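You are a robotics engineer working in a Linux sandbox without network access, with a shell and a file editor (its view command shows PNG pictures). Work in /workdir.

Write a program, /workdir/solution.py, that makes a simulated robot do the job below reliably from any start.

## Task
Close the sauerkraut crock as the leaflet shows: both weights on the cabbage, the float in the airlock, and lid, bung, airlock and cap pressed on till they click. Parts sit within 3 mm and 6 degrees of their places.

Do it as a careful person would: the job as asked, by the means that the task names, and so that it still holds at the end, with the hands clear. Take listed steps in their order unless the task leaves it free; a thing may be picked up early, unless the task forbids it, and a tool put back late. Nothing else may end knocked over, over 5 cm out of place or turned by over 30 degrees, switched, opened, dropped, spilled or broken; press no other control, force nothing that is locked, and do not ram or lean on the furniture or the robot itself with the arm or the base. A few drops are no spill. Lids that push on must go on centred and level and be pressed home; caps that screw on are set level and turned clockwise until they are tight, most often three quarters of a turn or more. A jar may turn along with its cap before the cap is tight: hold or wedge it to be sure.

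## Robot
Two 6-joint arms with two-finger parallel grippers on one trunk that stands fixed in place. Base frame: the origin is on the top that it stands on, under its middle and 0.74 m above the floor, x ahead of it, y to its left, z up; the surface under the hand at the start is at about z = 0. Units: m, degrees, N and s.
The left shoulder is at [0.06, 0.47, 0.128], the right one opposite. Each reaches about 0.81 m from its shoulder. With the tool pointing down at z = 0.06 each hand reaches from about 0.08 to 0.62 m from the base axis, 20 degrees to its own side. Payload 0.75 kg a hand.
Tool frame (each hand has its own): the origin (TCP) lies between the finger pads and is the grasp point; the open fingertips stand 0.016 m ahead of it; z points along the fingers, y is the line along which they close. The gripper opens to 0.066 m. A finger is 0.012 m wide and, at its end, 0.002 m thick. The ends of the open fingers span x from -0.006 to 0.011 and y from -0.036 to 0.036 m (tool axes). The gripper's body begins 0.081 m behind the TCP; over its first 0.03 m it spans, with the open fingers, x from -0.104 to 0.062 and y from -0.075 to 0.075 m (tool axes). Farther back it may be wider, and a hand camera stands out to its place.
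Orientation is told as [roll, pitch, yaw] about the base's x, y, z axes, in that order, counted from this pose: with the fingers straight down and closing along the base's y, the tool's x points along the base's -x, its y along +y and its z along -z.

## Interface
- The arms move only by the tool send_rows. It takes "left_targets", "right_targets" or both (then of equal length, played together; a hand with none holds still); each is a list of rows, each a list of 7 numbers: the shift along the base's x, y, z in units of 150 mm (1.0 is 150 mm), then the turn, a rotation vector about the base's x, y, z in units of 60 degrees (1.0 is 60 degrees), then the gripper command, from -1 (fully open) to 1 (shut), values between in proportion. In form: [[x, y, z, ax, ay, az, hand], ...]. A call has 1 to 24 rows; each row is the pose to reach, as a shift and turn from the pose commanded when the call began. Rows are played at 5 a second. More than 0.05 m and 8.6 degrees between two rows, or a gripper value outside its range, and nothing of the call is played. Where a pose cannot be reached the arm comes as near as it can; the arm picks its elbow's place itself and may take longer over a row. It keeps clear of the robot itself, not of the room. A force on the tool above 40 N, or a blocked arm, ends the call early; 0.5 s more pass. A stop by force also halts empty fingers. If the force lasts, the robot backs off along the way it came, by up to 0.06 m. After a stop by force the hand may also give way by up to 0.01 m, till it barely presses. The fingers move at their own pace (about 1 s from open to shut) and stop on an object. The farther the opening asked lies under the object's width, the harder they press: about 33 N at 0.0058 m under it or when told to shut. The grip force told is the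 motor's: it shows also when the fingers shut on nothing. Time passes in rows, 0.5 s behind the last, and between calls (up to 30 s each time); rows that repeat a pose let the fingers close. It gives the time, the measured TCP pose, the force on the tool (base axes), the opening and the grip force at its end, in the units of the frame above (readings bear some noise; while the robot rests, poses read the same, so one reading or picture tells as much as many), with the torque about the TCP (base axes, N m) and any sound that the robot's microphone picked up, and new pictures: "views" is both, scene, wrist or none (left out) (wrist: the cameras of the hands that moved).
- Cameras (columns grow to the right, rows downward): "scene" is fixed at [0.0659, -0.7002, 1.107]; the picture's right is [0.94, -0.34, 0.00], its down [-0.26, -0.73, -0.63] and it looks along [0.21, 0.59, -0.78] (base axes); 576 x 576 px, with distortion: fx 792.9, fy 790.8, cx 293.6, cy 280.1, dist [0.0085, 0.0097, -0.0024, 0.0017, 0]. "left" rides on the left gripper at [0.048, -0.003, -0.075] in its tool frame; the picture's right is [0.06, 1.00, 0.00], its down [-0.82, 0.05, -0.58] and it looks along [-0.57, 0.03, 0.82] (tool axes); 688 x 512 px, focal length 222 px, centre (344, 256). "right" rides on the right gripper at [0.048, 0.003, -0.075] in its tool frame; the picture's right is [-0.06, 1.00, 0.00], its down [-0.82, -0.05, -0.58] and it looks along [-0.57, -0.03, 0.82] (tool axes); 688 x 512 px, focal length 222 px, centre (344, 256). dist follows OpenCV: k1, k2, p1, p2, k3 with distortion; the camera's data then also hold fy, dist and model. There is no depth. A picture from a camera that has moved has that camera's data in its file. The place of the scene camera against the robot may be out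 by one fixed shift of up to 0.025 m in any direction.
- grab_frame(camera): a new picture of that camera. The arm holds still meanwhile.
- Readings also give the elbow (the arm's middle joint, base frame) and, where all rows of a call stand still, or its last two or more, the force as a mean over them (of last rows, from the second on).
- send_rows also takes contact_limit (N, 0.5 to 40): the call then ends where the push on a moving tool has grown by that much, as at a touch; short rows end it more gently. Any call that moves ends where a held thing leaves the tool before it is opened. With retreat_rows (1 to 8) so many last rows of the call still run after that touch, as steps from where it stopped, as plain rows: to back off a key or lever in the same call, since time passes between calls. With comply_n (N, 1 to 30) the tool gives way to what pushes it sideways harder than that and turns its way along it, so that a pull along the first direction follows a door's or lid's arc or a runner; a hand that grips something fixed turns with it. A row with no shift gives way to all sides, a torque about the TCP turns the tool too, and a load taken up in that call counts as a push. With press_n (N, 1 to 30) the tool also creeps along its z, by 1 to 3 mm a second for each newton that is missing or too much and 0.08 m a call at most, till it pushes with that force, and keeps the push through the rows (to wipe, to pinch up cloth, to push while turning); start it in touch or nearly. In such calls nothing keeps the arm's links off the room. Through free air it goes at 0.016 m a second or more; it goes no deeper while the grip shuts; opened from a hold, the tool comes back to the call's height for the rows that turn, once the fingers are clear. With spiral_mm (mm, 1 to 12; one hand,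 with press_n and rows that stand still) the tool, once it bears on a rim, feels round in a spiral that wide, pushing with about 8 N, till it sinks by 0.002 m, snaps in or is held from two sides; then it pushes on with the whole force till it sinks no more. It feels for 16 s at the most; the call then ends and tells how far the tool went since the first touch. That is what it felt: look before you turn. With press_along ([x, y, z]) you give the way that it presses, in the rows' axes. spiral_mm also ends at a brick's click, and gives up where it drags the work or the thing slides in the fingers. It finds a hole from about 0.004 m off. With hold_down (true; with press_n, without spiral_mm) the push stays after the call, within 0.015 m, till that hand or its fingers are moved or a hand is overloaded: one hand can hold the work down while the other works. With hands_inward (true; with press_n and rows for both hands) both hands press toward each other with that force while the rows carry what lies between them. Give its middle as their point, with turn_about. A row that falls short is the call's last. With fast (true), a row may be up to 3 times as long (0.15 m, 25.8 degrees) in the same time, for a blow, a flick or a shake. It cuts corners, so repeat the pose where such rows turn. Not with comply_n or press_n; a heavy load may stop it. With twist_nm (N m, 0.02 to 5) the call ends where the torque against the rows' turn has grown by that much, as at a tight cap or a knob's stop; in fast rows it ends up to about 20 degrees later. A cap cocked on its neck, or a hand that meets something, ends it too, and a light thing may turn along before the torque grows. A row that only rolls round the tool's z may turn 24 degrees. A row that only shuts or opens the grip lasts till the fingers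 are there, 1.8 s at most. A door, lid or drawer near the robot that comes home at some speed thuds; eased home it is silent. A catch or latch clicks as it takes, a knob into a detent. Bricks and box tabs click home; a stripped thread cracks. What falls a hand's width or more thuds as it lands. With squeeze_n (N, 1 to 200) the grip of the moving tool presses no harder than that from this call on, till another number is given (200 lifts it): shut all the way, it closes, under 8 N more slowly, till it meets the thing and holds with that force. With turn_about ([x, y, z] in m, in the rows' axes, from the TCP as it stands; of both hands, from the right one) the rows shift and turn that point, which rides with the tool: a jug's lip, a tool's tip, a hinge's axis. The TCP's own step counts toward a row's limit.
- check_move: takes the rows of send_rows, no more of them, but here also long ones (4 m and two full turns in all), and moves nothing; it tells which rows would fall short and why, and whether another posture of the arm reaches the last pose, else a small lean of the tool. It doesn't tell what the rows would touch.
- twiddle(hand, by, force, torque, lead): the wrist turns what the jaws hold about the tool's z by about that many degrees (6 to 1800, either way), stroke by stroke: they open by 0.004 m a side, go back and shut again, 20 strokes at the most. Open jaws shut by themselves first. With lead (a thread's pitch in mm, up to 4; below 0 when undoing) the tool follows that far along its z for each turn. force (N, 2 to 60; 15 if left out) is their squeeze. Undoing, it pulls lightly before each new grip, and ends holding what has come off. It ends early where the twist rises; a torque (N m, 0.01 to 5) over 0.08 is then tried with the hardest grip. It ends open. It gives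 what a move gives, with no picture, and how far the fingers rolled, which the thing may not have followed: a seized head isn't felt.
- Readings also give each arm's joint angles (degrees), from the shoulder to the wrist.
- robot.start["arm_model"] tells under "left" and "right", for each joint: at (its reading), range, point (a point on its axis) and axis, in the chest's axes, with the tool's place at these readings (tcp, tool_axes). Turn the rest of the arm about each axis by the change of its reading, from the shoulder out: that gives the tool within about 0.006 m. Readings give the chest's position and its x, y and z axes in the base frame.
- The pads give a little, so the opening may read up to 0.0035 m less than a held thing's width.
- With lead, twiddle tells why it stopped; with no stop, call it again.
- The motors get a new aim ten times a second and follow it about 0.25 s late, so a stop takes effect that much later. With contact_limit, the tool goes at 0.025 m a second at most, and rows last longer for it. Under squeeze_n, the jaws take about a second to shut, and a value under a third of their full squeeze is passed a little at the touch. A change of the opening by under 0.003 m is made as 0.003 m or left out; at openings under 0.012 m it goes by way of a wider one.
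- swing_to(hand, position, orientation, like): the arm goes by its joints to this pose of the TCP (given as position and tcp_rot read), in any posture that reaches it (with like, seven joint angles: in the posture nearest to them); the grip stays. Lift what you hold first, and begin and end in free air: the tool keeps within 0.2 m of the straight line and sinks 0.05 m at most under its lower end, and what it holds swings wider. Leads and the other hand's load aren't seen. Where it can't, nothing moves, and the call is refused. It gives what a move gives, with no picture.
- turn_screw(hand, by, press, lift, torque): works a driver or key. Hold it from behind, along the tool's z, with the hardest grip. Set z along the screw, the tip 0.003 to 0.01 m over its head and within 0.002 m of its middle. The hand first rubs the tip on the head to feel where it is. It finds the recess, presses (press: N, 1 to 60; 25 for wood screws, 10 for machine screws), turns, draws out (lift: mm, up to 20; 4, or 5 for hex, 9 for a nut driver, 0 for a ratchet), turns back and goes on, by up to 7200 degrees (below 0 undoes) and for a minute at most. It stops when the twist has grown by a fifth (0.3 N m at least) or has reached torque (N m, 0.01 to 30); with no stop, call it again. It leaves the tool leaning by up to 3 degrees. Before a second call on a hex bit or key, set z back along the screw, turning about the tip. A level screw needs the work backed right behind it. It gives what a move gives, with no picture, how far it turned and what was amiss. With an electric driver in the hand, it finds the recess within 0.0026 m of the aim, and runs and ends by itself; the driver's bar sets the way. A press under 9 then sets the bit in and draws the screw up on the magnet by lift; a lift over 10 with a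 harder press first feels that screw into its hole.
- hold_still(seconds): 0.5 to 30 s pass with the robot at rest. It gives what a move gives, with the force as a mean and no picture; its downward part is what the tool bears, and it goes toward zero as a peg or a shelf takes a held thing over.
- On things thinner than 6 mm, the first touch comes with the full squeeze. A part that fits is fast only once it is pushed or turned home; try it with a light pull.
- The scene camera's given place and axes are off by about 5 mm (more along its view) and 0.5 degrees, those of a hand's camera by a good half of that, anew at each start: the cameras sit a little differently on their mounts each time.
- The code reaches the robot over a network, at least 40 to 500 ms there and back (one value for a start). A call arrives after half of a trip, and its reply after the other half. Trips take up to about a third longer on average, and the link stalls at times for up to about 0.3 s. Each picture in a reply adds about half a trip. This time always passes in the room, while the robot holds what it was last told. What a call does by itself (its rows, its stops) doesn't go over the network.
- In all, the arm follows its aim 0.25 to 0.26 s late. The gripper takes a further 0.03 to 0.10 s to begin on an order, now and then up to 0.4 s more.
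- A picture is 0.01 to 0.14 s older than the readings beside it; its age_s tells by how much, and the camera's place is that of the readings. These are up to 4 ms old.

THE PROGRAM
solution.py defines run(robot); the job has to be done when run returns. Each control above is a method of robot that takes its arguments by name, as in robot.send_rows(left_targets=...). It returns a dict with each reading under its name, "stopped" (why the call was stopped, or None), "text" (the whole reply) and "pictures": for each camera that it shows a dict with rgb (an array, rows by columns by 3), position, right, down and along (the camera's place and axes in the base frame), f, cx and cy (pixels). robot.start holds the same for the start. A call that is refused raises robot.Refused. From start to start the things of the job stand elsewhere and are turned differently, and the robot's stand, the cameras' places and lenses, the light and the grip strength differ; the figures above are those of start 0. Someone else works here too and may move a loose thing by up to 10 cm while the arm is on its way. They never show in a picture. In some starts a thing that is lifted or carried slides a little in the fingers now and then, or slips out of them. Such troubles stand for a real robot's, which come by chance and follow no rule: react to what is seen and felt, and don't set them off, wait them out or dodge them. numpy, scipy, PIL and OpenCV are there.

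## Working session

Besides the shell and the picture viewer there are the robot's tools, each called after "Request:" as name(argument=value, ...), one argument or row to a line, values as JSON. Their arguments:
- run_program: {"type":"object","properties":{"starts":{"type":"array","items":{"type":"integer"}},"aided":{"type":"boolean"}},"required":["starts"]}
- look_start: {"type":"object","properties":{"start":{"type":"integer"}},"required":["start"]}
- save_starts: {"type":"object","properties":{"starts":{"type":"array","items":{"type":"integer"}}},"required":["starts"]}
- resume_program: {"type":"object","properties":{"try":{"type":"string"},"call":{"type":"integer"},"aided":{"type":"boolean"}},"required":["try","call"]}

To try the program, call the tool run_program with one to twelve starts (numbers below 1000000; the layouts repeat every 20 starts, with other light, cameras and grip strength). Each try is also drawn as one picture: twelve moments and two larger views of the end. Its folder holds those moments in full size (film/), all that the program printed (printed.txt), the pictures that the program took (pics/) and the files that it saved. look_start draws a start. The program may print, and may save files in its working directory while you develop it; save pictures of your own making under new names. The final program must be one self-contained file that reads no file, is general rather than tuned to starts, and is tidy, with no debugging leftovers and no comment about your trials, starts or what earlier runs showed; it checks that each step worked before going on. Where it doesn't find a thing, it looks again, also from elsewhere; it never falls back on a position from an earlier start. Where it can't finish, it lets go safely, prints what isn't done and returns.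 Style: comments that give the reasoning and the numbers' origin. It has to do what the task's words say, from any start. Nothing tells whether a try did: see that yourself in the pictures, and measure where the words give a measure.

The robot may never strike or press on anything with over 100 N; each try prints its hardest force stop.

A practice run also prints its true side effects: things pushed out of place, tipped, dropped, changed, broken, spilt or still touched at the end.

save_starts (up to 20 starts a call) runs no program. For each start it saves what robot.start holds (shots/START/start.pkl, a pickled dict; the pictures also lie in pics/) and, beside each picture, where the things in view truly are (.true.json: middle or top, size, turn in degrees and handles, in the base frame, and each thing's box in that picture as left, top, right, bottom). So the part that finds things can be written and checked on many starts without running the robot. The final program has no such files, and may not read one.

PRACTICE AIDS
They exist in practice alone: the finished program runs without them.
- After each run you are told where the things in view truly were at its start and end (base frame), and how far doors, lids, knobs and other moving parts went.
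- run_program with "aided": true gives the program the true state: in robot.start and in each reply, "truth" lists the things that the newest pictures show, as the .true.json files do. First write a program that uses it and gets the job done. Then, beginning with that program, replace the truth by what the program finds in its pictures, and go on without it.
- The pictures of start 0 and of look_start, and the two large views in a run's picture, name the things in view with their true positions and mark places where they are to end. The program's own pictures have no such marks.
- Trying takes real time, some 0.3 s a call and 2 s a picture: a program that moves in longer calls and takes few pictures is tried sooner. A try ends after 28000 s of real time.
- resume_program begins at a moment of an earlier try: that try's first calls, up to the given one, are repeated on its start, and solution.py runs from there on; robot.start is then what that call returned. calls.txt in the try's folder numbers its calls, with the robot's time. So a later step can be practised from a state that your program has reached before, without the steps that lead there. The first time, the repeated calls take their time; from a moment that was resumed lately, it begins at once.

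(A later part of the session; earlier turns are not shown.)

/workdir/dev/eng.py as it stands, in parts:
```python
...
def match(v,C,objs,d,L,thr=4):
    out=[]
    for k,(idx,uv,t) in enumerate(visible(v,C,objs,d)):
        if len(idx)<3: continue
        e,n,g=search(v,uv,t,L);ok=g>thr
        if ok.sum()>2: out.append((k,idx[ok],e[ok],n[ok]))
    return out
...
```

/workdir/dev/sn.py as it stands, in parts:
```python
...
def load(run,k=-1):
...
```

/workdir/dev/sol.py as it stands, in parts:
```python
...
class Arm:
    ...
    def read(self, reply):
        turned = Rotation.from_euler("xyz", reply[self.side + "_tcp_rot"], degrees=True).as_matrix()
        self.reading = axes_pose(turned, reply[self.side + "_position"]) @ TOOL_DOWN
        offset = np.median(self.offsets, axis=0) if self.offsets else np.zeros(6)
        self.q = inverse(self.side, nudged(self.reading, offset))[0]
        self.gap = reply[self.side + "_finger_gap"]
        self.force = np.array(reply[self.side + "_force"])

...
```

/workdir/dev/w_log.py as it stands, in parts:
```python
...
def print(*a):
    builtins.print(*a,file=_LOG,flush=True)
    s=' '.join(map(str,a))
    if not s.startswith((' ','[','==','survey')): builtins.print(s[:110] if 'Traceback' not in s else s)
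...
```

Request:
run_program(
  starts=[440,441,444,445,449,450,452,457,453,454,442,447],
  aided=true,
)

```text
start 440: the program ran to its end; ended at 1332 s after 636 calls; force stops 0; side effects: none; picture: runs/034_start440/film.png
truly, at the start (base frame, m): sauerkraut crock middle [0.341, 0.085, 0.068], turned 61.0 degrees; crock weight middle [0.341, 0.34, 0.016], turned 21.0 degrees; crock weight middle [0.481, 0.448, 0.016], turned -11.0 degrees; airlock float middle [0.205, 0.469, 0.018], turned -35.0 degrees; crock lid middle [0.29, -0.219, 0.018], turned 116.0 degrees; rubber bung middle [0.361, 0.486, 0.013], turned -116.0 degrees; airlock cup middle [0.5, 0.171, 0.019], turned 73.0 degrees; airlock cap middle [0.568, -0.052, 0.008], turned -35.0 degrees; leaflet middle [0.69, 0.277, 0.133], turned -84.0 degrees
truly, at the end (base frame, m): sauerkraut crock middle [0.341, 0.084, 0.068], turned 61.0 degrees; crock lid middle [0.341, 0.084, 0.145], turned -33.0 degrees; rubber bung middle [0.341, 0.084, 0.162], turned -177.0 degrees; airlock cup middle [0.341, 0.084, 0.192], turned -52.0 degrees; airlock cap middle [0.341, 0.084, 0.226], turned -11.0 degrees; canning jar middle [0.7, -0.47, 0.083], turned -77.0 degrees
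DROP airlock at [320.  24. 349.] tilt 16
Setback: the left arm was stopped: the held thing left the tool
Setback: the fingers met something beside the float
Setback: the fingers met something beside the float
Setback: the fingers met something beside the float
Setback: the fingers met something beside the float
Setback: the left arm was stopped: out of reach
Setback: the left arm was stopped: out of reach
DROP float at [334. 364. 251.] tilt 13
Setback: the left arm was stopped: the held thing left the tool
DROP cap at [336.  81. 276.] tilt 1
Setback: the right arm was stopped: the held thing left the tool
Setback: the cap is upside down
aside cap
aside cap
The crock is closed.
END MB 298 cpu 78 t 1331.9 calls 637

start 441: the program ran to its end; ended at 764 s after 377 calls; force stops 0; side effects: none; picture: runs/034_start441/film.png
truly, at the start (base frame, m): sauerkraut crock middle [0.27, -0.017, 0.068], turned -96.0 degrees; crock weight middle [0.158, 0.263, 0.016], turned -49.0 degrees; crock weight middle [0.381, 0.202, 0.016], turned -50.0 degrees; airlock float middle [0.467, 0.056, 0.018], turned 6.0 degrees; crock lid middle [0.255, -0.289, 0.018], turned 30.0 degrees; rubber bung middle [0.213, 0.371, 0.013], turned -44.0 degrees; airlock cup middle [0.452, -0.017, 0.019], turned -152.0 degrees; airlock cap middle [0.56, 0.063, 0.008], turned 166.0 degrees; leaflet middle [0.667, 0.36, 0.133], turned -88.0 degrees
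truly, at the end (base frame, m): sauerkraut crock middle [0.27, -0.017, 0.068], turned -96.0 degrees; crock lid middle [0.27, -0.017, 0.145], turned 59.0 degrees; rubber bung middle [0.27, -0.017, 0.162], turned -114.0 degrees; airlock cup middle [0.27, -0.017, 0.192], turned -119.0 degrees; airlock cap middle [0.27, -0.017, 0.226], turned 116.0 degrees; leaflet middle [0.667, 0.36, 0.133], turned -88.0 degrees; canning jar middle [0.7, -0.52, 0.083], turned -77.0 degrees
DROP weight at [284.   9. 199.] tilt 1
Setback: the left arm was stopped: the held thing left the tool
aside airlock
The crock is closed.
END MB 205 cpu 48 t 763.5 calls 378

start 444: the program ran to its end; ended at 644 s after 343 calls; force stops 0; side effects: none; picture: runs/034_start444/film.png
truly, at the start (base frame, m): sauerkraut crock middle [0.33, 0.027, 0.068], turned 93.0 degrees; crock weight middle [0.255, 0.352, 0.016], turned -55.0 degrees; crock weight middle [0.343, 0.228, 0.016], turned -10.0 degrees; airlock float middle [0.476, 0.177, 0.018], turned 129.0 degrees; crock lid middle [0.236, -0.205, 0.018], turned -124.0 degrees; rubber bung middle [0.174, -0.002, 0.013], turned 107.0 degrees; airlock cup middle [0.434, -0.35, 0.019], turned -71.0 degrees; airlock cap middle [0.481, 0.024, 0.008], turned 81.0 degrees; mason jar middle [0.65, -0.34, 0.063], turned -99.0 degrees; leaflet middle [0.635, 0.276, 0.133], turned -91.0 degrees; mason jar middle [0.662, -0.45, 0.063], turned -88.0 degrees
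truly, at the end (base frame, m): sauerkraut crock middle [0.33, 0.027, 0.068], turned 93.0 degrees; airlock float middle [0.328, 0.027, 0.207], turned 109.0 degrees; crock lid middle [0.33, 0.027, 0.145], turned -125.0 degrees; rubber bung middle [0.33, 0.027, 0.162], turned 86.0 degrees; airlock cup middle [0.33, 0.027, 0.192], turned -123.0 degrees; airlock cap middle [0.33, 0.027, 0.226], turned 51.0 degrees; canning jar middle [0.65, -0.57, 0.083], turned -77.0 degrees; mason jar middle [0.662, -0.45, 0.063], turned -88.0 degrees; mason jar middle [0.65, -0.34, 0.063], turned -99.0 degrees; leaflet middle [0.635, 0.276, 0.133], turned -91.0 degrees
DROP airlock at [ 437. -353.  109.] tilt 90
Setback: the right arm was stopped: the held thing left the tool
The crock is closed.
END MB 225 cpu 41 t 644.0 calls 344

start 445: the program ran to its end; ended at 1189 s after 464 calls; force stops 0; side effects: kraut airlock on the floor; picture: runs/034_start445/film.png
truly, at the start (base frame, m): sauerkraut crock middle [0.214, -0.028, 0.068], turned 102.0 degrees; crock weight middle [0.163, 0.198, 0.016], turned -136.0 degrees; crock weight middle [0.303, 0.23, 0.016], turned 121.0 degrees; airlock float middle [0.412, 0.247, 0.018], turned 37.0 degrees; crock lid middle [0.1, -0.273, 0.018], turned -104.0 degrees; rubber bung middle [0.266, 0.367, 0.013], turned -29.0 degrees; airlock cup middle [0.353, 0.095, 0.019], turned 88.0 degrees; airlock cap middle [0.365, -0.251, 0.008], turned 169.0 degrees; leaflet middle [0.585, 0.292, 0.133], turned -84.0 degrees; mason jar middle [0.6, -0.29, 0.063], turned -99.0 degrees
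truly, at the end (base frame, m): sauerkraut crock middle [0.214, -0.028, 0.068], turned 102.0 degrees; airlock float middle [0.412, 0.247, 0.018], turned 37.0 degrees; crock lid middle [0.214, -0.028, 0.145], turned -4.0 degrees; rubber bung middle [0.214, -0.028, 0.162], turned -70.0 degrees; airlock cap middle [0.365, -0.251, 0.008], turned 169.0 degrees; canning jar middle [0.6, -0.52, 0.083], turned -77.0 degrees; leaflet middle [0.585, 0.292, 0.133], turned -84.0 degrees; mason jar middle [0.612, -0.4, 0.063], turned -88.0 degrees; mason jar middle [0.6, -0.29, 0.063], turned -99.0 degrees
Setback: the weight isn't where it was
DROP airlock at [142. -66. 340.] tilt 11
Setback: the left arm was stopped: the held thing left the tool
Setback: the airlock is nowhere to be seen
Setback: the airlock is nowhere to be seen
Setback: the airlock is nowhere to be seen
Setback: the airlock is nowhere to be seen
Setback: the airlock is nowhere to be seen
Setback: the airlock is nowhere to be seen
Not done: the airlock isn't in its place; the float isn't in its place; the cap isn't in its place.
END MB 271 cpu 127 t 1188.2 calls 465

start 449: the program ran to its end; ended at 496 s after 201 calls; force stops 0; side effects: none; picture: runs/034_start449/film.png
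truly, at the start (base frame, m): sauerkraut crock middle [0.342, 0.058, 0.068], turned -137.0 degrees; crock weight middle [0.422, 0.485, 0.016], turned 19.0 degrees; crock weight middle [0.433, 0.272, 0.016], turned 138.0 degrees; airlock float middle [0.243, 0.302, 0.018], turned 48.0 degrees; crock lid middle [0.205, -0.252, 0.018], turned -166.0 degrees; rubber bung middle [0.3, 0.303, 0.013], turned 153.0 degrees; airlock cup middle [0.544, -0.005, 0.019], turned 177.0 degrees; airlock cap middle [0.478, -0.235, 0.008], turned -173.0 degrees
truly, at the end (base frame, m): sauerkraut crock middle [0.342, 0.058, 0.068], turned -137.0 degrees; crock weight middle [0.348, 0.091, 0.114], turned -10.0 degrees; crock weight middle [0.521, 0.302, 0.016], turned 142.0 degrees; airlock float middle [0.243, 0.302, 0.018], turned 48.0 degrees; crock lid middle [0.205, -0.252, 0.018], turned -166.0 degrees; rubber bung middle [0.3, 0.303, 0.013], turned 153.0 degrees; airlock cup middle [0.544, -0.005, 0.019], turned 177.0 degrees; airlock cap middle [0.478, -0.235, 0.008], turned -173.0 degrees; canning jar middle [0.7, -0.52, 0.083], turned -77.0 degrees; leaflet middle [0.709, 0.335, 0.133], turned -89.0 degrees
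DROP weight at [327.  51. 185.] tilt 0
Setback: the left arm was stopped: the held thing left the tool
Setback: the weight lies where neither hand can take it to its place
Setback: the fingers met something beside the weight
Setback: the weight isn't where it was
Setback: the weight isn't where it was
Setback: the weight isn't where it was
Setback: the weight isn't where it was
Setback: the weight isn't where it was
Setback: the weight isn't where it was
Not done: the weight isn't in its place; the lid isn't in its place; the bung isn't in its place; the airlock 
END MB 269 cpu 47 t 495.8 calls 202

start 450: the program ran to its end; ended at 629 s after 370 calls; force stops 0; side effects: none; picture: runs/034_start450/film.png
truly, at the start (base frame, m): sauerkraut crock middle [0.266, 0.075, 0.068], turned 145.0 degrees; crock weight middle [0.175, 0.305, 0.016], turned -144.0 degrees; crock weight middle [0.398, 0.267, 0.016], turned 142.0 degrees; airlock float middle [0.459, 0.384, 0.018], turned -153.0 degrees; crock lid middle [0.223, -0.205, 0.018], turned -164.0 degrees; rubber bung middle [0.395, 0.412, 0.013], turned 153.0 degrees; airlock cup middle [0.504, 0.038, 0.019], turned 60.0 degrees; airlock cap middle [0.474, -0.21, 0.008], turned 110.0 degrees; leaflet middle [0.615, 0.376, 0.133], turned -91.0 degrees; mason jar middle [0.65, -0.29, 0.063], turned -99.0 degrees
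truly, at the end (base frame, m): sauerkraut crock middle [0.266, 0.075, 0.068], turned 145.0 degrees; airlock float middle [0.265, 0.076, 0.207], turned 161.0 degrees; crock lid middle [0.266, 0.075, 0.145], turned -154.0 degrees; rubber bung middle [0.266, 0.075, 0.162], turned 74.0 degrees; airlock cup middle [0.266, 0.075, 0.192], turned 117.0 degrees; airlock cap middle [0.266, 0.075, 0.226], turned 149.0 degrees; leaflet middle [0.615, 0.376, 0.133], turned -91.0 degrees; canning jar middle [0.65, -0.52, 0.083], turned -77.0 degrees; mason jar middle [0.662, -0.4, 0.063], turned -88.0 degrees; mason jar middle [0.65, -0.29, 0.063], turned -99.0 degrees
DROP airlock at [439.  52. 243.] tilt 83
Setback: the right arm was stopped: the held thing left the tool
DROP float at [298.  94. 287.] tilt 0
Setback: the left arm was stopped: the held thing left the tool
The crock is closed.
END MB 233 cpu 43 t 628.6 calls 371

start 452: the program ran to its end; ended at 1051 s after 489 calls; force stops 0; side effects: none; picture: runs/034_start452/film.png
truly, at the start (base frame, m): sauerkraut crock middle [0.292, -0.023, 0.068], turned -146.0 degrees; crock weight middle [0.33, 0.489, 0.016], turned 134.0 degrees; crock weight middle [0.334, 0.156, 0.016], turned 1.0 degrees; airlock float middle [0.277, 0.24, 0.018], turned 54.0 degrees; crock lid middle [0.359, -0.287, 0.018], turned -162.0 degrees; rubber bung middle [0.168, 0.226, 0.013], turned -88.0 degrees; airlock cup middle [0.604, -0.077, 0.019], turned 32.0 degrees; airlock cap middle [0.54, -0.238, 0.008], turned -66.0 degrees; leaflet middle [0.602, 0.244, 0.133], turned -100.0 degrees; mason jar middle [0.65, -0.29, 0.063], turned -99.0 degrees
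truly, at the end (base frame, m): sauerkraut crock middle [0.293, -0.024, 0.068], turned -146.0 degrees; airlock float middle [0.293, -0.024, 0.207], turned -73.0 degrees; crock lid middle [0.293, -0.024, 0.145], turned -131.0 degrees; rubber bung middle [0.293, -0.024, 0.162], turned 134.0 degrees; airlock cup middle [0.293, -0.024, 0.192], turned -27.0 degrees; airlock cap middle [0.293, -0.024, 0.226], turned -157.0 degrees; canning jar middle [0.65, -0.52, 0.083], turned -77.0 degrees; leaflet middle [0.603, 0.244, 0.133], turned -100.0 degrees; mason jar middle [0.662, -0.4, 0.063], turned -88.0 degrees; mason jar middle [0.65, -0.29, 0.063], turned -99.0 degrees
DROP weight at [304.  48. 219.] tilt 5
Setback: the left arm was stopped: the held thing left the tool
Setback: the bung isn't where it was
DROP bung at [281.   7. 255.] tilt 9
Setback: the left arm was stopped: the held thing left the tool
aside bung
DROP airlock at [346. -19. 247.] tilt 22
Setback: the right arm was stopped: the held thing left the tool
DROP cap at [302. -29. 279.] tilt 0
Setback: the right arm was stopped: the held thing left the tool
The crock is closed.
END MB 300 cpu 83 t 1051.1 calls 490

start 457: the program ran to its end; ended at 725 s after 331 calls; force stops 0; side effects: none; picture: runs/034_start457/film.png
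truly, at the start (base frame, m): sauerkraut crock middle [0.478, -0.013, 0.068], turned -19.0 degrees; crock weight middle [0.178, 0.296, 0.016], turned -121.0 degrees; crock weight middle [0.225, 0.461, 0.016], turned 108.0 degrees; airlock float middle [0.277, 0.185, 0.018], turned 140.0 degrees; crock lid middle [0.206, -0.224, 0.018], turned -100.0 degrees; rubber bung middle [0.325, 0.363, 0.013], turned 177.0 degrees; airlock cup middle [0.245, -0.034, 0.019], turned 130.0 degrees; airlock cap middle [0.456, -0.19, 0.008], turned -120.0 degrees; leaflet middle [0.528, 0.406, 0.133], turned -85.0 degrees; mason jar middle [0.6, -0.29, 0.063], turned -99.0 degrees
truly, at the end (base frame, m): sauerkraut crock middle [0.478, -0.013, 0.068], turned -19.0 degrees; crock weight middle [0.45, -0.028, 0.114], turned 120.0 degrees; crock weight middle [0.506, 0.003, 0.114], turned -60.0 degrees; airlock float middle [0.277, 0.185, 0.018], turned 140.0 degrees; crock lid middle [0.392, -0.365, 0.018], turned -172.0 degrees; rubber bung middle [0.325, 0.363, 0.013], turned 177.0 degrees; airlock cup middle [0.245, -0.034, 0.019], turned 130.0 degrees; airlock cap middle [0.456, -0.19, 0.008], turned -120.0 degrees; leaflet middle [0.528, 0.406, 0.133], turned -85.0 degrees; canning jar middle [0.6, -0.52, 0.083], turned -77.0 degrees; mason jar middle [0.612, -0.4, 0.063], turned -88.0 degrees; mason jar middle [0.6, -0.29, 0.063], turned -99.0 degrees
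DROP weight at [248. 463. 152.] tilt 2
Setback: the left arm was stopped: the held thing left the tool
DROP lid at [ 396. -132.  236.] tilt 29
Setback: the right arm was stopped: the held thing left the tool
Setback: the lid isn't where it was
Setback: the lid isn't where it was
Setback: the lid isn't where it was
Setback: the lid isn't where it was
Setback: the lid isn't where it was
Setback: the lid isn't where it was
Not done: the lid isn't in its place; the bung isn't in its place; the airlock isn't in its place; the float i
END MB 342 cpu 69 t 725.3 calls 332

start 453: the program ran to its end; ended at 637 s after 235 calls; force stops 0; side effects: none; picture: runs/034_start453/film.png
truly, at the start (base frame, m): sauerkraut crock middle [0.22, -0.06, 0.068], turned -90.0 degrees; crock weight middle [0.081, 0.132, 0.016], turned -70.0 degrees; crock weight middle [0.258, 0.114, 0.016], turned -30.0 degrees; airlock float middle [0.065, 0.306, 0.018], turned -50.0 degrees; crock lid middle [0.298, -0.463, 0.018], turned -44.0 degrees; rubber bung middle [0.211, 0.254, 0.013], turned 100.0 degrees; airlock cup middle [0.095, -0.118, 0.019], turned 83.0 degrees; airlock cap middle [0.372, -0.035, 0.008], turned -136.0 degrees; mason jar middle [0.55, -0.39, 0.063], turned -99.0 degrees; mason jar middle [0.562, -0.5, 0.063], turned -88.0 degrees; canning jar middle [0.55, -0.62, 0.083], turned -77.0 degrees; leaflet middle [0.531, 0.193, 0.133], turned -88.0 degrees
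truly, at the end (base frame, m): sauerkraut crock middle [0.22, -0.06, 0.068], turned -90.0 degrees; crock weight middle [0.249, -0.071, 0.114], turned -110.0 degrees; crock weight middle [0.343, 0.096, 0.016], turned -38.0 degrees; airlock float middle [0.065, 0.306, 0.018], turned -50.0 degrees; crock lid middle [0.298, -0.463, 0.018], turned -44.0 degrees; rubber bung middle [0.211, 0.254, 0.013], turned 100.0 degrees; airlock cup middle [0.095, -0.118, 0.019], turned 83.0 degrees; airlock cap middle [0.372, -0.035, 0.008], turned -136.0 degrees; mason jar middle [0.55, -0.39, 0.063], turned -99.0 degrees; mason jar middle [0.562, -0.5, 0.063], turned -88.0 degrees; canning jar middle [0.55, -0.62, 0.083], turned -77.0 degrees; leaflet middle [0.531, 0.193, 0.133], turned -88.0 degrees
DROP weight at [234. -37. 188.] tilt 1
Setback: the left arm was stopped: the held thing left the tool
Setback: the weight lies where neither hand can take it to its place
Setback: the weight isn't where it was
Setback: the fingers met something beside the weight
Setback: the weight isn't where it was
Setback: the weight isn't where it was
Setback: the weight isn't where it was
Setback: the weight isn't where it was
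Setback: the fingers met something beside the weight
Setback: the weight isn't where it was
Not done: the weight isn't in its place; the lid isn't in its place; the bung isn't in its place; the airlock 
END MB 294 cpu 74 t 636.4 calls 236

start 454: the program ran to its end; ended at 1618 s after 858 calls; force stops 7, the hardest at 50 N; side effects: none; picture: runs/034_start454/film.png
truly, at the start (base frame, m): sauerkraut crock middle [0.182, -0.097, 0.068], turned -19.0 degrees; crock weight middle [0.366, -0.053, 0.016], turned 20.0 degrees; crock weight middle [0.396, 0.081, 0.016], turned -100.0 degrees; airlock float middle [0.093, 0.229, 0.018], turned 139.0 degrees; crock lid middle [0.293, -0.337, 0.018], turned 53.0 degrees; rubber bung middle [0.243, 0.126, 0.013], turned 48.0 degrees; airlock cup middle [0.517, -0.256, 0.019], turned -90.0 degrees; airlock cap middle [0.512, -0.126, 0.008], turned -64.0 degrees; mason jar middle [0.6, -0.39, 0.063], turned -99.0 degrees; mason jar middle [0.612, -0.5, 0.063], turned -88.0 degrees
truly, at the end (base frame, m): sauerkraut crock middle [0.182, -0.097, 0.068], turned -19.0 degrees; airlock float middle [0.18, -0.096, 0.207], turned -115.0 degrees; crock lid middle [0.182, -0.097, 0.145], turned 140.0 degrees; rubber bung middle [0.182, -0.097, 0.162], turned -3.0 degrees; airlock cup middle [0.182, -0.097, 0.192], turned -111.0 degrees; airlock cap middle [0.182, -0.098, 0.238], turned 168.0 degrees; mason jar middle [0.6, -0.39, 0.063], turned -99.0 degrees; mason jar middle [0.612, -0.5, 0.063], turned -88.0 degrees; canning jar middle [0.6, -0.62, 0.083], turned -77.0 degrees; leaflet middle [0.57, 0.139, 0.133], turned -89.0 degrees
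DROP lid at [ 201. -103.  189.] tilt 0
Setback: the right arm was stopped: the held thing left the tool
DROP bung at [233. 100. 160.] tilt 1
Setback: the right arm was stopped: the held thing left the tool
DROP float at [ 89. 192. 203.] tilt 6
Setback: the left arm was stopped: the held thing left the tool
DROP cap at [ 383. -100.  263.] tilt 19
Setback: the right arm was stopped: the held thing left the tool
Setback: the cap isn't where it was
push cap
Setback: the cap doesn't click
push cap
Setback: the cap doesn't click
push cap
Setback: the cap doesn't click
push cap
Setback: the cap isn't where it was
push cap
Setback: the cap doesn't click
push cap
Setback: the cap doesn't click
push cap
Setback: the cap doesn't click
Not done: the cap isn't in its place.
END MB 292 cpu 76 t 1617.5 calls 859

start 442: the program ran to its end; ended at 942 s after 361 calls; force stops 0; side effects: kraut lid was dropped, not set down; kraut weight was dropped, not set down; picture: runs/034_start442/film.png
truly, at the start (base frame, m): sauerkraut crock middle [0.193, 0.019, 0.068], turned 139.0 degrees; crock weight middle [0.434, 0.137, 0.016], turned 179.0 degrees; crock weight middle [0.394, -0.021, 0.016], turned 180.0 degrees; airlock float middle [0.315, 0.347, 0.018], turned -90.0 degrees; crock lid middle [0.31, -0.225, 0.018], turned -150.0 degrees; rubber bung middle [0.388, 0.278, 0.013], turned -162.0 degrees; airlock cup middle [0.569, -0.031, 0.019], turned 68.0 degrees; airlock cap middle [0.527, -0.308, 0.008], turned 157.0 degrees; leaflet middle [0.633, 0.245, 0.133], turned -88.0 degrees
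truly, at the end (base frame, m): sauerkraut crock middle [0.193, 0.019, 0.068], turned 139.0 degrees; crock weight middle [0.182, 0.05, 0.114], turned 20.0 degrees; crock weight middle [0.203, -0.01, 0.114], turned -160.0 degrees; airlock float middle [0.315, 0.347, 0.018], turned -90.0 degrees; crock lid middle [0.368, -0.068, 0.018], turned -80.0 degrees; rubber bung middle [0.388, 0.278, 0.013], turned -162.0 degrees; airlock cup middle [0.569, -0.031, 0.019], turned 68.0 degrees; airlock cap middle [0.527, -0.308, 0.008], turned 157.0 degrees; leaflet middle [0.633, 0.245, 0.133], turned -88.0 degrees; canning jar middle [0.7, -0.52, 0.083], turned -77.0 degrees
DROP weight at [336.  80. 188.] tilt 0
Setback: the left arm was stopped: the held thing left the tool
DROP lid at [188.  23. 198.] tilt 0
Setback: the right arm was stopped: the held thing left the tool
Setback: the lid isn't where it was
Setback: the lid isn't where it was
Setback: the lid isn't where it was
Setback: the lid isn't where it was
Setback: the lid isn't where it was
Setback: the lid isn't where it was
Not done: the lid isn't in its place; the bung isn't in its place; the airlock isn't in its place; the float i
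END MB 449 cpu 100 t 942.3 calls 362

start 447: the program ran to its end; ended at 673 s after 363 calls; force stops 0; side effects: none; picture: runs/034_start447/film.png
truly, at the start (base frame, m): sauerkraut crock middle [0.25, -0.009, 0.068], turned 88.0 degrees; crock weight middle [0.091, 0.176, 0.016], turned 110.0 degrees; crock weight middle [0.247, 0.158, 0.016], turned -89.0 degrees; airlock float middle [0.313, 0.348, 0.018], turned 78.0 degrees; crock lid middle [0.127, -0.258, 0.018], turned 152.0 degrees; rubber bung middle [0.404, 0.103, 0.013], turned -37.0 degrees; airlock cup middle [0.49, -0.147, 0.019], turned 9.0 degrees; airlock cap middle [0.3, -0.357, 0.008], turned 121.0 degrees; leaflet middle [0.565, 0.197, 0.133], turned -86.0 degrees; mason jar middle [0.6, -0.39, 0.063], turned -99.0 degrees
truly, at the end (base frame, m): sauerkraut crock middle [0.25, -0.009, 0.068], turned 88.0 degrees; airlock float middle [0.25, -0.009, 0.207], turned 78.0 degrees; crock lid middle [0.25, -0.009, 0.145], turned 144.0 degrees; rubber bung middle [0.25, -0.009, 0.162], turned -95.0 degrees; airlock cup middle [0.25, -0.009, 0.192], turned -144.0 degrees; airlock cap middle [0.25, -0.009, 0.226], turned 141.0 degrees; mason jar middle [0.6, -0.39, 0.063], turned -99.0 degrees; mason jar middle [0.612, -0.5, 0.063], turned -88.0 degrees; canning jar middle [0.6, -0.62, 0.083], turned -77.0 degrees; leaflet middle [0.565, 0.197, 0.133], turned -86.0 degrees
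DROP bung at [412.  93. 119.] tilt 1
Setback: the left arm was stopped: the held thing left the tool
DROP airlock at [ 514. -163.  209.] tilt 104
Setback: the right arm was stopped: the held thing left the tool
The crock is closed.
END MB 233 cpu 46 t 672.5 calls 364
```

```bash
cd /workdir/dev; cat > x5.py <<'E'
import pickle,sys,glob,numpy as np,re,os
n=0
for d in sorted(glob.glob('/workdir/runs/0[23]*')):
    if not os.path.exists(d+'/detail.txt'): continue
    T=open(d+'/detail.txt').read().split('\n');n+=1
    L=None
    for i,l in enumerate(T):
        m=re.match(r'\s+\[(\d+)\] send_rows: stopped in row (\d+) \((\w+) hand\): the held thing left',l)
        if m:
            ctx=[x for x in T[:i] if x.startswith('==')][-1][:40];c=int(m[1]);pos=''
            if L is None and os.path.exists(d+'/log.pkl'):
                try: L=pickle.load(open(d+'/log.pkl','rb'))
                except Exception: L=None
            if L: pos=(L[c-1][2].get(m[3]+'_position') or L[c-2][2].get(m[3]+'_position'),L[c][2][m[3]+'_position'],len(L[c][1][m[3]+'_targets']))
            f=[x for x in T[i:] if 'found' in x][:1]
            print(d[-12:],ctx,'row',m[2],pos,'thud' in l,f and f[0][18:].strip()[:80])
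print(n)
E
python x5.py; for s in 449 453 457 442 454; do python - <<E
import pickle
L=pickle.load(open('/workdir/runs/034_start$s/log.pkl','rb'))
last={}
for n,kw,d in L[-60:]:
    if d['pictures']:
        for t in d.get('truth',[]):
            if t['name'] in('crock weight','crock lid','airlock cap'): last[(t['name'],round(t['centre'][2],2))]=(t['centre'],t['tilt'])
print($s,last)
E
done
```

```text
024_start255 == insert weight at 98.4 q [-61.  33.  6 row 14 ([0.3655, 0.2188, 0.0787], [0.3686, 0.2047, 0.2113], 24) True weight level [368. 209.   7.] err[ 0.3 -2.  -1. ] tilt 0.1/0
025_start300 == take lid right 2.1 lean 30 at [ 287.  row 8 ([0.294, -0.2102, 0.0337], [0.2944, -0.2086, 0.0818], 9) False ] lid level [ 287. -218.   19.] err[-3.8 -1.   0.5] tilt 0.1/0
026_start331 == take weight left  1.2 lean 10 at [402 row 9 ([0.4012, 0.1782, 0.0316], [0.4045, 0.1757, 0.0853], 10) False weight level [401. 180.   8.] err[-0.7 -1.  -0.6] tilt 0.1/0
026_start336 == take lid right  0.4 lean 10 at [ 185. row 8 ([0.185, -0.3075, 0.0385], [0.187, -0.3067, 0.0895], 9) False ] lid level [ 184. -307.   19.] err[ 2.5 -0.8  0.8] tilt 0.1/0
026_start338 == take lid left  1.6 lean 30 at [ 354.  row 10  False ] lid level [ 355. -133.   18.] err[-8.2 -0.6  0.5] tilt 0.0/0
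026_start338 == insert lid at 127.7 q [ -41.    9.    row 9  True ] lid level [ 340. -113.   18.] err[-7.4  0.3  0.3] tilt 0.1/0
026_start338 == take airlock left  1.9 lean 45 at [17 row 7  False ] airlock level [195. 223.  18.] err[-6.1  0.6 -0.7] tilt 90.0/90
026_start338 == insert airlock at 152.9 q [-50.   3.  row 1  False ] airlock level [116. 190.  18.] err[-5.8  0.9 -0.9] tilt 90.1/90
026_start348 == take weight left  0.7 lean 0 at [397. row 7 ([0.4043, 0.4836, 0.033], [0.406, 0.4833, 0.0777], 9) False weight level [397. 483.   8.] err[-4.6  3.  -0.6] tilt 0.0/0
027_start300 == insert weight at 98.3 q [-51.  18.  8 row 9  True weight level [486. 441.   7.] err[-2.  -1.2 -0.8] tilt 0.1/0
027_start300 == take float left  6.7 lean 37 at [461. row 9  False ] float level [438. 323.  11.] err[-2.1 -1.3 -0.6] tilt 90.0/90
027_start336 == take airlock right  3.2 lean 15 at [  row 10  False ] airlock level [ 657. -202.   18.] err[21.5 10.4 -0.5] tilt 90.0/90
028_start375 == aside airlock row 5 ([0.2506, 0.3, 0.2058], [0.2533, 0.2975, 0.1149], 12) True ] airlock level [177. 357.  19.] err[ 3.1  1.1 -0.3] tilt 90.0/90
029_start365 == take airlock left  3.6 lean 8 at [353 row 10  False ] airlock level [322.  55.  19.] err[-0.1 -2.4 -0.5] tilt 90.0/90
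029_start367 == take airlock right  3.2 lean 8 at [ 4 row 9 ([0.48, -0.1458, 0.0259], [0.4819, -0.1459, 0.0789], 10) False ] airlock level [ 452. -153.   18.] err[ 2.8 -0.1 -0.5] tilt 90.1/90
029_start367 == aside airlock row 15 ([0.3218, -0.455, 0.2905], [0.197, -0.2416, 0.1142], 21) True ] airlock level [ 154. -202.   19.] err[ 2.7  1.6 -0.4] tilt 89.9/90
029_start372 == insert weight at 98.1 q [-67.  34.  5 row 9 ([0.3321, 0.1509, 0.0852], [0.3396, 0.1418, 0.1812], 24) False weight level [343. 137.   7.] err[ 2.2 -0.3 -0.7] tilt 0.1/0
029_start372 == take weight left  2.2 lean 20 at [344 row 9 ([0.349, 0.138, 0.034], [0.3523, 0.1366, 0.0858], 10) False ] weight level [347. 131.   8.] err[ 2.9  0.4 -0.7] tilt 0.1/0
029_start393 == take weight right  1.9 lean 20 at [ 7 row 10 ([0.0729, 0.1324, 0.0358], [0.0715, 0.1351, 0.0902], 11) False weight level [ 73. 131.   7.] err[ 1.6  0.5 -1.1] tilt 0.1/0
029_start393 == take lid right  0.3 lean 10 at [ 298. row 7 ([0.3008, -0.4631, 0.0384], [0.3021, -0.4647, 0.0841], 9) False ] lid level [ 299. -464.   18.] err[ 0.  -0.9  0.3] tilt 0.0/0
030_start385 == take weight left  1.3 lean 10 at [161 row 8 ([0.1587, 0.2011, 0.032], [0.1597, 0.1975, 0.0806], 9) False weight level [158. 200.   8.] err[ 0.6 -1.8 -0.7] tilt 0.0/0
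030_start385 == take weight left  2.9 lean 20 at [158 row 7 ([0.1622, 0.2069, 0.0298], [0.1643, 0.2022, 0.0767], 9) False ] weight level [157. 198.   8.] err[ 0.3 -1.9 -0.7] tilt 0.1/0
030_start389 == take airlock right  2.5 lean 45 at [  row 8  False ] airlock level [ 277. -407.   18.] err[ 0.9 -0.8 -0.6] tilt 90.1/90
030_start396 == take weight left  2.0 lean 20 at [333 row 10 ([0.329, 0.1164, 0.0337], [0.3303, 0.1155, 0.0876], 10) False weight level [332. 113.   7.] err[ 2.7  1.1 -0.7] tilt 0.0/0
031_start395 == take airlock left  5.6 lean 45 at [18 row 9  False ] airlock level [220.  66.  18.] err[-0.4  1.4  0.4] tilt 90.0/90
031_start396 == take lid right  0.4 lean 10 at [ 185. row 9  False ] lid level [ 186. -307.   18.] err[ 2.4 -0.1  0.1] tilt 0.1/0
031_start396 == take lid right  0.5 lean 0 at [ 186.  row 7  False ] lid level [ 187. -307.   18.] err[2.2 0.1 0. ] tilt 0.1/0
031_start401 == take airlock right  3.2 lean 7 at [ 3 row 9  False ] airlock level [ 292. -395.   18.] err[ 1.2  2.  -0.6] tilt 89.7/90
032_start414 == take airlock right  4.7 lean 22 at [  row 9 ([0.5942, -0.1983, 0.0253], [0.594, -0.1977, 0.08], 10) False ] airlock level [ 574. -182.   18.] err[-2.4  2.8 -0.6] tilt 90.0/90
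033_start428 == take weight left  0.7 lean 0 at [397. row 7 ([0.4032, 0.4824, 0.0336], [0.4042, 0.4838, 0.0791], 9) False weight level [397. 484.   8.] err[-3.5  4.3 -0.7] tilt 0.1/0
033_start428 == insert weight at 97.8 q [-35.  -1. 11 row 8 ([0.4216, 0.0363, 0.0866], [0.4252, 0.093, 0.1977], 17) True ] weight level [418.  41.   7.] err[ 0.1  3.1 -0.7] tilt 0.1/0
034_start454 == insert cap at 217.0 q [  75.    1.    row 3 ([0.1799, -0.0964, 0.2393], [0.1774, -0.096, 0.2194], 3) False ] cap level [180. -94. 238.] err[-3.8  2.6 -0. ] tilt 0.2/180
128
449 {('crock weight', 0.11): ([0.348, 0.091, 0.114], 0), ('crock weight', 0.02): ([0.521, 0.302, 0.016], 180), ('crock lid', 0.02): ([0.205, -0.252, 0.018], 0), ('airlock cap', 0.01): ([0.478, -0.235, 0.008], 0)}
453 {('crock weight', 0.11): ([0.249, -0.071, 0.114], 0), ('crock weight', 0.02): ([0.343, 0.096, 0.016], 180), ('crock lid', 0.02): ([0.298, -0.463, 0.018], 0), ('airlock cap', 0.01): ([0.372, -0.035, 0.008], 0)}
457 {('crock weight', 0.11): ([0.506, 0.003, 0.114], 0), ('crock lid', 0.02): ([0.392, -0.365, 0.018], 180), ('airlock cap', 0.01): ([0.456, -0.19, 0.008], 0)}
442 {('crock weight', 0.11): ([0.203, -0.01, 0.114], 0), ('crock lid', 0.02): ([0.368, -0.068, 0.018], 180), ('airlock cap', 0.01): ([0.527, -0.308, 0.008], 0)}
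454 {('crock weight', 0.11): ([0.212, -0.108, 0.114], 0), ('crock lid', 0.14): ([0.182, -0.097, 0.145], 0), ('airlock cap', 0.24): ([0.182, -0.098, 0.238], 180), ('airlock cap', 0.29): ([0.182, -0.099, 0.286], 175), ('airlock cap', 0.25): ([0.182, -0.099, 0.25], 174)}
```

```bash
cd /workdir/runs; awk '/DROP cap/{n++} n>=1' 034_start454/detail.txt | head -90 | cut -c1-250
```

```text
DROP cap at [ 383. -100.  263.] tilt 19
Setback: the right arm was stopped: the held thing left the tool
   found [369..373] cap level [ 418. -148.    8.] err[-3.2  2.5 -0.1] tilt 0.1/180
== take cap right  3.4 lean 15 at [ 418. -148.    8.] to [178. -95. 217.]
   relocate cap [0.5 0.4 1.4]mm [ 0.4 -0.8 -0.1]deg
[376] t778 look r gap 66.0 | cap err[-2.4  3.1 -0. ] tilt 0.3/180 sup 0.93
[378] t780 look r gap 66.0 | cap err[-2.7  3.  -0.2] tilt 0.2/180 sup 0.68
   lower -0.1 from [ 0.   0.5 30.9] via [ 0.3  0.8 21.8] [-0.1  0.1 12.6] [-0.3  0.3  4.1] [0.2 0.2 1.1] [ 0.2 -0.2 -0.1] ang [-0.1 -0.   0.1] F[-0.1  1.6  3.4]
[387] t794 look r gap 42.4 | held cap err[-3.5  2.2  1.8] tilt 0.1/180 sup 0.74 slid [ 0.3  0.3 -0.2]mm [-0.  0.  0.]deg
== insert cap at 217.0 q [ 79.  -1.  91. -13.  79.  52.] lean 15
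[389] t801 look r gap 42.4 | crock err[-3.3  2.  -0.4] tilt 0.3/0 sup 0.83 | held cap err[-3.9  2.2  0.5] tilt 0.3/180 sup 0.85 slid [-0.  -0.  -0.1]mm [-0.  -0.1 -0. ]deg
   lower -0.1 from [ 1.3 -1.9 33.6] via [ 1.  -1.3 23.8] [-0.3 -0.4 16.3] [-0.2  0.   9. ] [-0.2  0.7  2.1] [-0.6  0.1 -0.1] ang [-0.1  0.1  0.2] F[2.4 6.2 2.3]
[395] t809 look r gap 42.4 | crock err[-3.3  1.9 -0.5] tilt 0.3/0 sup 0.78 | held cap err[-3.8  2.2  0.5] tilt 0.2/180 sup 0.92 slid [ 0.1  0.  -0.1]mm [ 0.  -0.1 -0. ]deg
   lower 10.8 from [-0.7  0.1 17. ] via [-0.7 -0.6 11. ] [-0.1 -0.6 11.1] [ 0.1  0.1 10.8] ang [ 0.8 -0.6 -0.1] F[-1.  -8.3 11.8]
   lower 0.8 from [-2.2  0.9 18.1] via [-0.4 -0.3 13.9] [-0.2 -0.1  5.1] [0.2 0.3 0.8] ang [ 0.2 -0.2  0. ] F[0.5 4.2 2.5]
[403] t821 look r gap 42.4 | crock err[-3.3  1.9 -0.5] tilt 0.3/0 sup 0.8 | held cap err[-4.3  2.4  0.1] tilt 0.1/179 sup 0.82 slid [0.1 0.  0.3]mm [-0.2  0.1 -0. ]deg
   lower 0.9 from [ 0.1  0.4 18.7] via [-0.2 -0.8 13.3] [ 0.1 -0.  11.1] [ 0.4  0.4 10.8] [0.6 0.5 9.2] [1.  0.8 6.1] [1.1 1.  1.6] [ 1.   0.9 -0.8] [ -1.6  -1.8 -16.8] [-2.1 -1.8 -3.3] [-0.2 -0.6  0.9] ang [-0.7  0.8 -0.1] F[-0.3  0.1 -4. ]
   lower 0.2 from [-0.2 -0.6  3.4] via [ 0.8 -0.4  4. ] [1.  0.1 3.4] [ 0.3 -0.2  0.2] ang [0.1 0.5 0.2] F[1.6 6.2 2.3]
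     press [-1.9 -1.2 -2.3]mm [-0.3  0.6 -0.2]deg F[-0.8  3.9  3. ] gap 36.7
     press [-2.7 -1.5 -6. ]mm [-0.5  0.8 -0. ]deg F[0.2 1.3 3.4] gap 36.7
     press [-2.2 -1.3 -6.2]mm [-0.4  0.5 -0. ]deg F[-1.4 -0.1 -0.8] gap 36.7
[424] t853 look r gap 65.7 | cap err[ -3.    3.  -13.1] tilt 0.0/180 sup None
Setback: the cap isn't where it was
   found [428..431] cap level [177. -95. 238.] err[-3.8  2.6 -0. ] tilt 0.3/180
   sits cap False [-0.8 -0.5 13.1]mm [ 0.3 -0.1 -0. ]deg
== take cap right  2.5 lean 8 at [177. -95. 238.] to [178. -95. 217.]
[434] t877 look r gap 65.7 | cap err[-3.8  2.5  0. ] tilt 0.3/180 sup 0.95
[436] t880 look r gap 65.7 | cap err[-3.9  2.4  0.1] tilt 0.3/180 sup 0.88
   lower -0.6 from [-0.5 -0.9 30.2] via [ 1.  -0.6 20.4] [ 0.6 -0.3 15. ] [-0.7 -0.1  2.7] [-0.9 -0.5  1.1] [ 0.4  0.1 -0.6] ang [-0.4 -0.3  0. ] F[3.6 7.1 3. ]
[445] t893 look r gap 42.3 | held cap err[-3.7  2.   0.9] tilt 1.0/179 sup 0.88 slid [0.  0.  0.1]mm [-0.  -0.1 -0. ]deg
== insert cap at 217.0 q [  75.    1.   88.   -5.   84. -143.] lean 7
[449] t910 look r gap 42.3 | crock err[-3.3  1.9 -0.4] tilt 0.3/0 sup 0.78 | held cap err[-4.5  2.1  0.6] tilt 0.4/179 sup 0.95 slid [ 0.1 -0.   0. ]mm [-0.1 -0.1 -0. ]deg
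   lower -0.1 from [-0.5 -2.  33.7] via [ 0.4  0.7 26.8] [ 0.1  0.2 17.6] [-0.7  0.   8.5] [ 0.7 -0.3  1.1] [ 0.3 -0.3  1. ] [-0.7  0.2 -0.1] ang [0.  0.  0.3] F[2.2 7.  4. ]
[456] t920 look r gap 42.3 | crock err[-3.3  1.9 -0.4] tilt 0.3/0 sup 0.73 | held cap err[-4.   2.1  0.8] tilt 0.2/180 sup 0.90 slid [ 0. -0.  0.]mm [-0.1 -0.  -0. ]deg
   lower 11.0 from [-1.  -0.  17.3] via [-1.1  0.3 11.4] [-0.7  0.2 11.4] [-0.5  0.3 11. ] ang [ 0.9 -0.4 -0. ] F[-1.2 -1.1 12.9]
   lower -0.1 from [ 1.8  3.3 18.8] via [ 0.9  1.8 12.2] [-0.3 -0.6 10.1] [-0.2 -0.   2.9] [-0.1  0.1 -0.1] ang [-0.1  0.1 -0.1] F[3.3 8.5 3.1]
[465] t933 look r gap 42.4 | crock err[-3.3  1.9 -0.4] tilt 0.3/0 sup 0.75 | held cap err[-3.8  2.2  1. ] tilt 0.2/179 sup 0.87 slid [-0.1 -0.   0.4]mm [-0.1 -0.1  0. ]deg
   lower 11.1 from [-0.3  0.4 17.5] via [-0.2 -0.2 11.9] [-0.2 -0.  11.5] [-0.  -0.3 11.1] ang [ 1.5 -0.5 -0.1] F[ 1.2  3.3 13.3]
   lower 0.9 from [-3.2 -1.8 14.8] via [-1.  -1.2 10.3] [-0.7 -0.5  4.6] [-0.4  0.4  0.9] ang [ 0.1 -0.3  0. ] F[-0.2  2.1  3. ]
[473] t945 look r gap 42.4 | crock err[-3.4  1.9 -0.4] tilt 0.3/0 sup 0.81 | held cap err[-3.8  1.9  1.2] tilt 0.2/179 sup 0.90 slid [-0.1  0.   0.3]mm [-0.1 -0.1  0. ]deg
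   lower 11.2 from [-0.3  0.5 18.7] via [-0.3  0.2 16.7] [ 0.  -0.4 11.7] [ 0.2 -0.3 11.3] [ 0.4 -0.1 11.2] ang [ 1.3 -0.2 -0.3] F[-1.6 -5.4 14.5]
   lower -0.4 from [ 1.3  2.8 18.6] via [ 1.4  1.2 13. ] [ 1.1 -0.4  3.7] [0.6 0.  1.1] [ 0.6 -0.1 -0.4] ang [-0.3  0.4 -0.1] F[1.4 6.1 3.5]
[483] t960 look r gap 42.5 | crock err[-3.4  1.9 -0.4] tilt 0.2/0 sup 0.73 | held cap err[-4.7  2.4  0.6] tilt 0.6/178 sup 0.90 slid [ 0.1 -0.2  0.1]mm [-0.1 -0.1  0. ]deg
   lower 11.4 from [-0.1  0.2 17.1] via [ 0.3  0.1 11.9] [ 0.2  0.  11.5] [ 0.5  0.2 11.4] ang [ 1.   0.1 -0.1] F[ 0.6 -2.7 16.3]
   lower 0.5 from [ 1.6 -1.2 14.1] via [ 0.3 -0.1 11.7] [0.3 0.3 2.6] [0.2 0.1 0.5] ang [-0.1  0.   0.1] F[1.  0.  2.7]
[491] t971 look r gap 42.5 | crock err[-3.4  2.  -0.4] tilt 0.2/0 sup 0.74 | held cap err[-4.1  2.3  0.6] tilt 0.2/179 sup 0.93 slid [ 0. -0. -0.]mm [-0.1 -0.1  0. ]deg
   lower 11.2 from [ 0.2  0.2 18.1] via [-0.5 -0.9 14.4] [-0.4 -0.6 11.6] [-0.3 -0.4 11.3] [-0.  -0.3 11.2] ang [ 0.8 -0.3  0.1] F[-0.1 -1.7 18.4]
   lower -1.5 from [-3.1  1.4 18.6] via [-1.8  1.5 12.2] [0.3 0.  6.1] [ 0.6 -0.   1.9] [ 0.2  0.4 -1.5] ang [0.  0.  0.4] F[1.8 6.1 3.2]
[501] t986 look r gap 42.5 | crock err[-3.4  2.  -0.4] tilt 0.2/0 sup 0.75 | held cap err[-3.9  2.2  1.1] tilt 0.2/179 sup 0.93 slid [-0.   0.1  0.3]mm [-0.1 -0.1 -0. ]deg
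  [507] send_rows: stopped in row 3 (right hand): the held thing left the tool; the commanded pose is now the measured one []
   lower -15.5 from [ 0.2  0.7 16.6] via [ 0.2 -0.1 13.5] [ 0.4 -0.2 11.4] [ 0.6 -0.3 11.2] [ 0.6  0.2 10. ] [1.5 0.9 4.5] [ -1.4   0.7 -15.5] ang [-1.4  1.5 -0.1] F[-1.4 -0.8 -1. ]
   lower -13.0 from [ -1.4   0.8 -13. ] via ang [-1.4  1.5 -0.1] F[-1.4 -0.8 -1. ]
     press [0.  0.1 0. ]mm [-0. -0.  0.]deg F[0.3 2.8 5.5] gap 36.8
     press [ 0. -0. -0.]mm [-0.  -0.  -0.1]deg F[-0.4 -0.5 -1.6] gap 36.8
[514] t1008 look r gap 65.8 | cap err[ -6.8   0.6 -11. ] tilt 3.6/180 sup 0.96
   sits cap True [-3.4 -1.9  2. ]mm [  -4.2   -0.1 -110. ]deg
== push cap
   relocate cap [4.4 1.4 7.1]mm [ 1.8 -4.1  0.1]deg
[519] t1024 look r gap 65.8 | crock err[-3.4  1.9 -0.4] tilt 0.2/0 sup 0.83 | cap err[-3.5  2.1 -0.2] tilt 1.2/180 sup 0.95
   lower 1.6 from [ 0.2  0.8 39.6] via [-0.2 -1.3 33.2] [-0.1 -1.  26.2] [ 0.6 -0.2 18.5] [ 0.6 -0.3 12.4] [ 0.6 -0.5  5.2] [-1.7  0.2  2.4] [0.1 0.4 1.6] [0.2 0.4 1.5] [0.2 0.1 1.6] ang [ 0.6 -0.1 -0. ] F[2.6 7.6 6.3]
     press [-0.3 -0.9 -0.1]mm [-0.2  0.1 -0. ]deg F[0.7 4.2 7.9] gap 12.0
     press [-0.4 -1.3 -0.1]mm [-0.2  0.1 -0. ]deg F[-1.  -0.2  5.1] gap 12.3
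     press [-0.3 -1.2 -0.1]mm [-0.2  0.1 -0. ]deg F[ 0.3 -0.2 11.2] gap 12.2
     press [-0.3 -1.3 -0.1]mm [-0.1  0.1 -0. ]deg F[ 0.7  3.7 16.3] gap 12.2
     press [-0.2 -1.3 -0.1]mm [-0.1  0.1 -0. ]deg F[-0.3  0.4 19.7] gap 12.2
     press [-0.2 -1.3 -0.2]mm [-0.1  0.1 -0. ]deg F[ 0.5  2.2 26.8] gap 12.2
     press [-0.2 -1.4 -0.2]mm [-0.1  0.1 -0. ]deg F[ 0.8  5.2 33.2] gap 12.1
     press [-0.2 -1.4 -0.2]mm [-0.1  0.1 -0. ]deg F[ 0.7  4.  36.1] gap 12.1
  [538] send_rows: stopped in row 3 (right hand): the force on the tool passed its limit at 47 N (the readings are from after the stop); the commanded pose is now the measured one []
     press [-0.3 -1.4 -0.1]mm [-0.1  0.  -0. ]deg F[ 0.7 -0.5 -0.9] gap 12.0
Setback: the cap doesn't click
   sits cap False [ 0.6 -0.1 12.8]mm [   0.9   -1.1 -110. ]deg
== take cap right  2.7 lean 14 at [178. -95. 238.] to [178. -95. 217.]
[544] t1064 look r gap 65.7 | cap err[-3.7  2.6  0.2] tilt 1.2/180 sup 1.0
[546] t1067 look r gap 65.7 | cap err[-3.8  2.4  0.4] tilt 1.1/180 sup 1.0
   lower -1.9 from [ 0.2 -0.9 30.6] via [ 0.8 -0.2 21.9] [ 0.6 -0.7 15.4] [-0.7 -0.5  4.9] [-0.3  0.3  3.2] [ 0.2 -0.3 -1.9] ang [-0.1  0.4  0.1] F[1.7 5.9 1.9]
[555] t1081 look r gap 43.0 | held cap err[-4.1  2.2  1. ] tilt 1.9/180 sup 0.98 slid [ 0.  0. -0.]mm [ 0. -0.  0.]deg
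== insert cap at 217.1 q [  76.   -2.   93.   -7.   77. -151.] lean 13
[560] t1102 look r gap 43.0 | crock err[-3.4  2.  -0.4] tilt 0.2/0 sup 0.74 | held cap err[-4.2  3.   0.9] tilt 0.2/178 sup 0.98 slid [-0.  0. -0.]mm [-0.  0. -0.]deg
   lower -1.3 from [-1.2 -1.2 32.9] via [-0.9 -1.5 25.1] [-0.7 -0.5 17.1] [-0.6 -0.2  7.4] [ 1.2 -0.5  3. ] [0.5 0.6 2.3] [ 0.4 -0.  -1.3] ang [-0.2 -0.3 -0.3] F[1.8 6.  2.9]
[567] t1111 look r gap 43.0 | crock err[-3.4  2.  -0.4] tilt 0.2/0 sup 0.88 | held cap err[-4.   2.2  1.4] tilt 0.3/178 sup 1.00 slid [ 0. -0. -0.]mm [-0.  0.  0.]deg
   lower 2.4 from [ 0.   0.  15.9] via [ 0.1  0.3 12.1] [-0.   0.2 11.6] [ 0.1  0.5 10.1] [1.  1.1 3.5] [1.  1.5 2.6] [0.8 1.2 2.5] [0.7 1.1 2.4] ang [ 0.4 -0.7 -0. ] F[ 1.1  2.9 17.5]
   lower 0.6 from [0.7 1.1 4.9] via [ -3.2  -4.1 -12.3] [-1.9 -2.5 -3.6] [-1.2 -0.3  1. ] [-0.3 -0.   0.6] ang [ 0.1 -0.5  0.2] F[-1.4 -6.9 -4.1]
     press [-1.   0.3 -0.5]mm [0.1 0.3 0.1]deg F[ 0.8 -2.   1.3] gap 37.3
     press [-1.1 -0.4 -6.2]mm [-0.9  0.6 -0. ]deg F[ 1.1 -1.   1.2] gap 37.2
     press [ 0.9  2.5 -5.9]mm [-0.2  0.1 -0.1]deg F[1.  2.6 2. ] gap 37.3
[586] t1142 look r gap 66.0 | cap err[ -5.5   0.9 -10.2] tilt 1.3/180 sup 1.0
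   sits cap True [-0.7  1.6  2.8]mm [  -1.    -1.7 -170. ]deg
== push cap
[591] t1160 look r gap 66.0 | crock err[-3.4  1.9 -0.4] tilt 0.2/0 sup 0.94 | cap err[-3.8  0.  -6.8] tilt 3.4/180 sup 0.85
```

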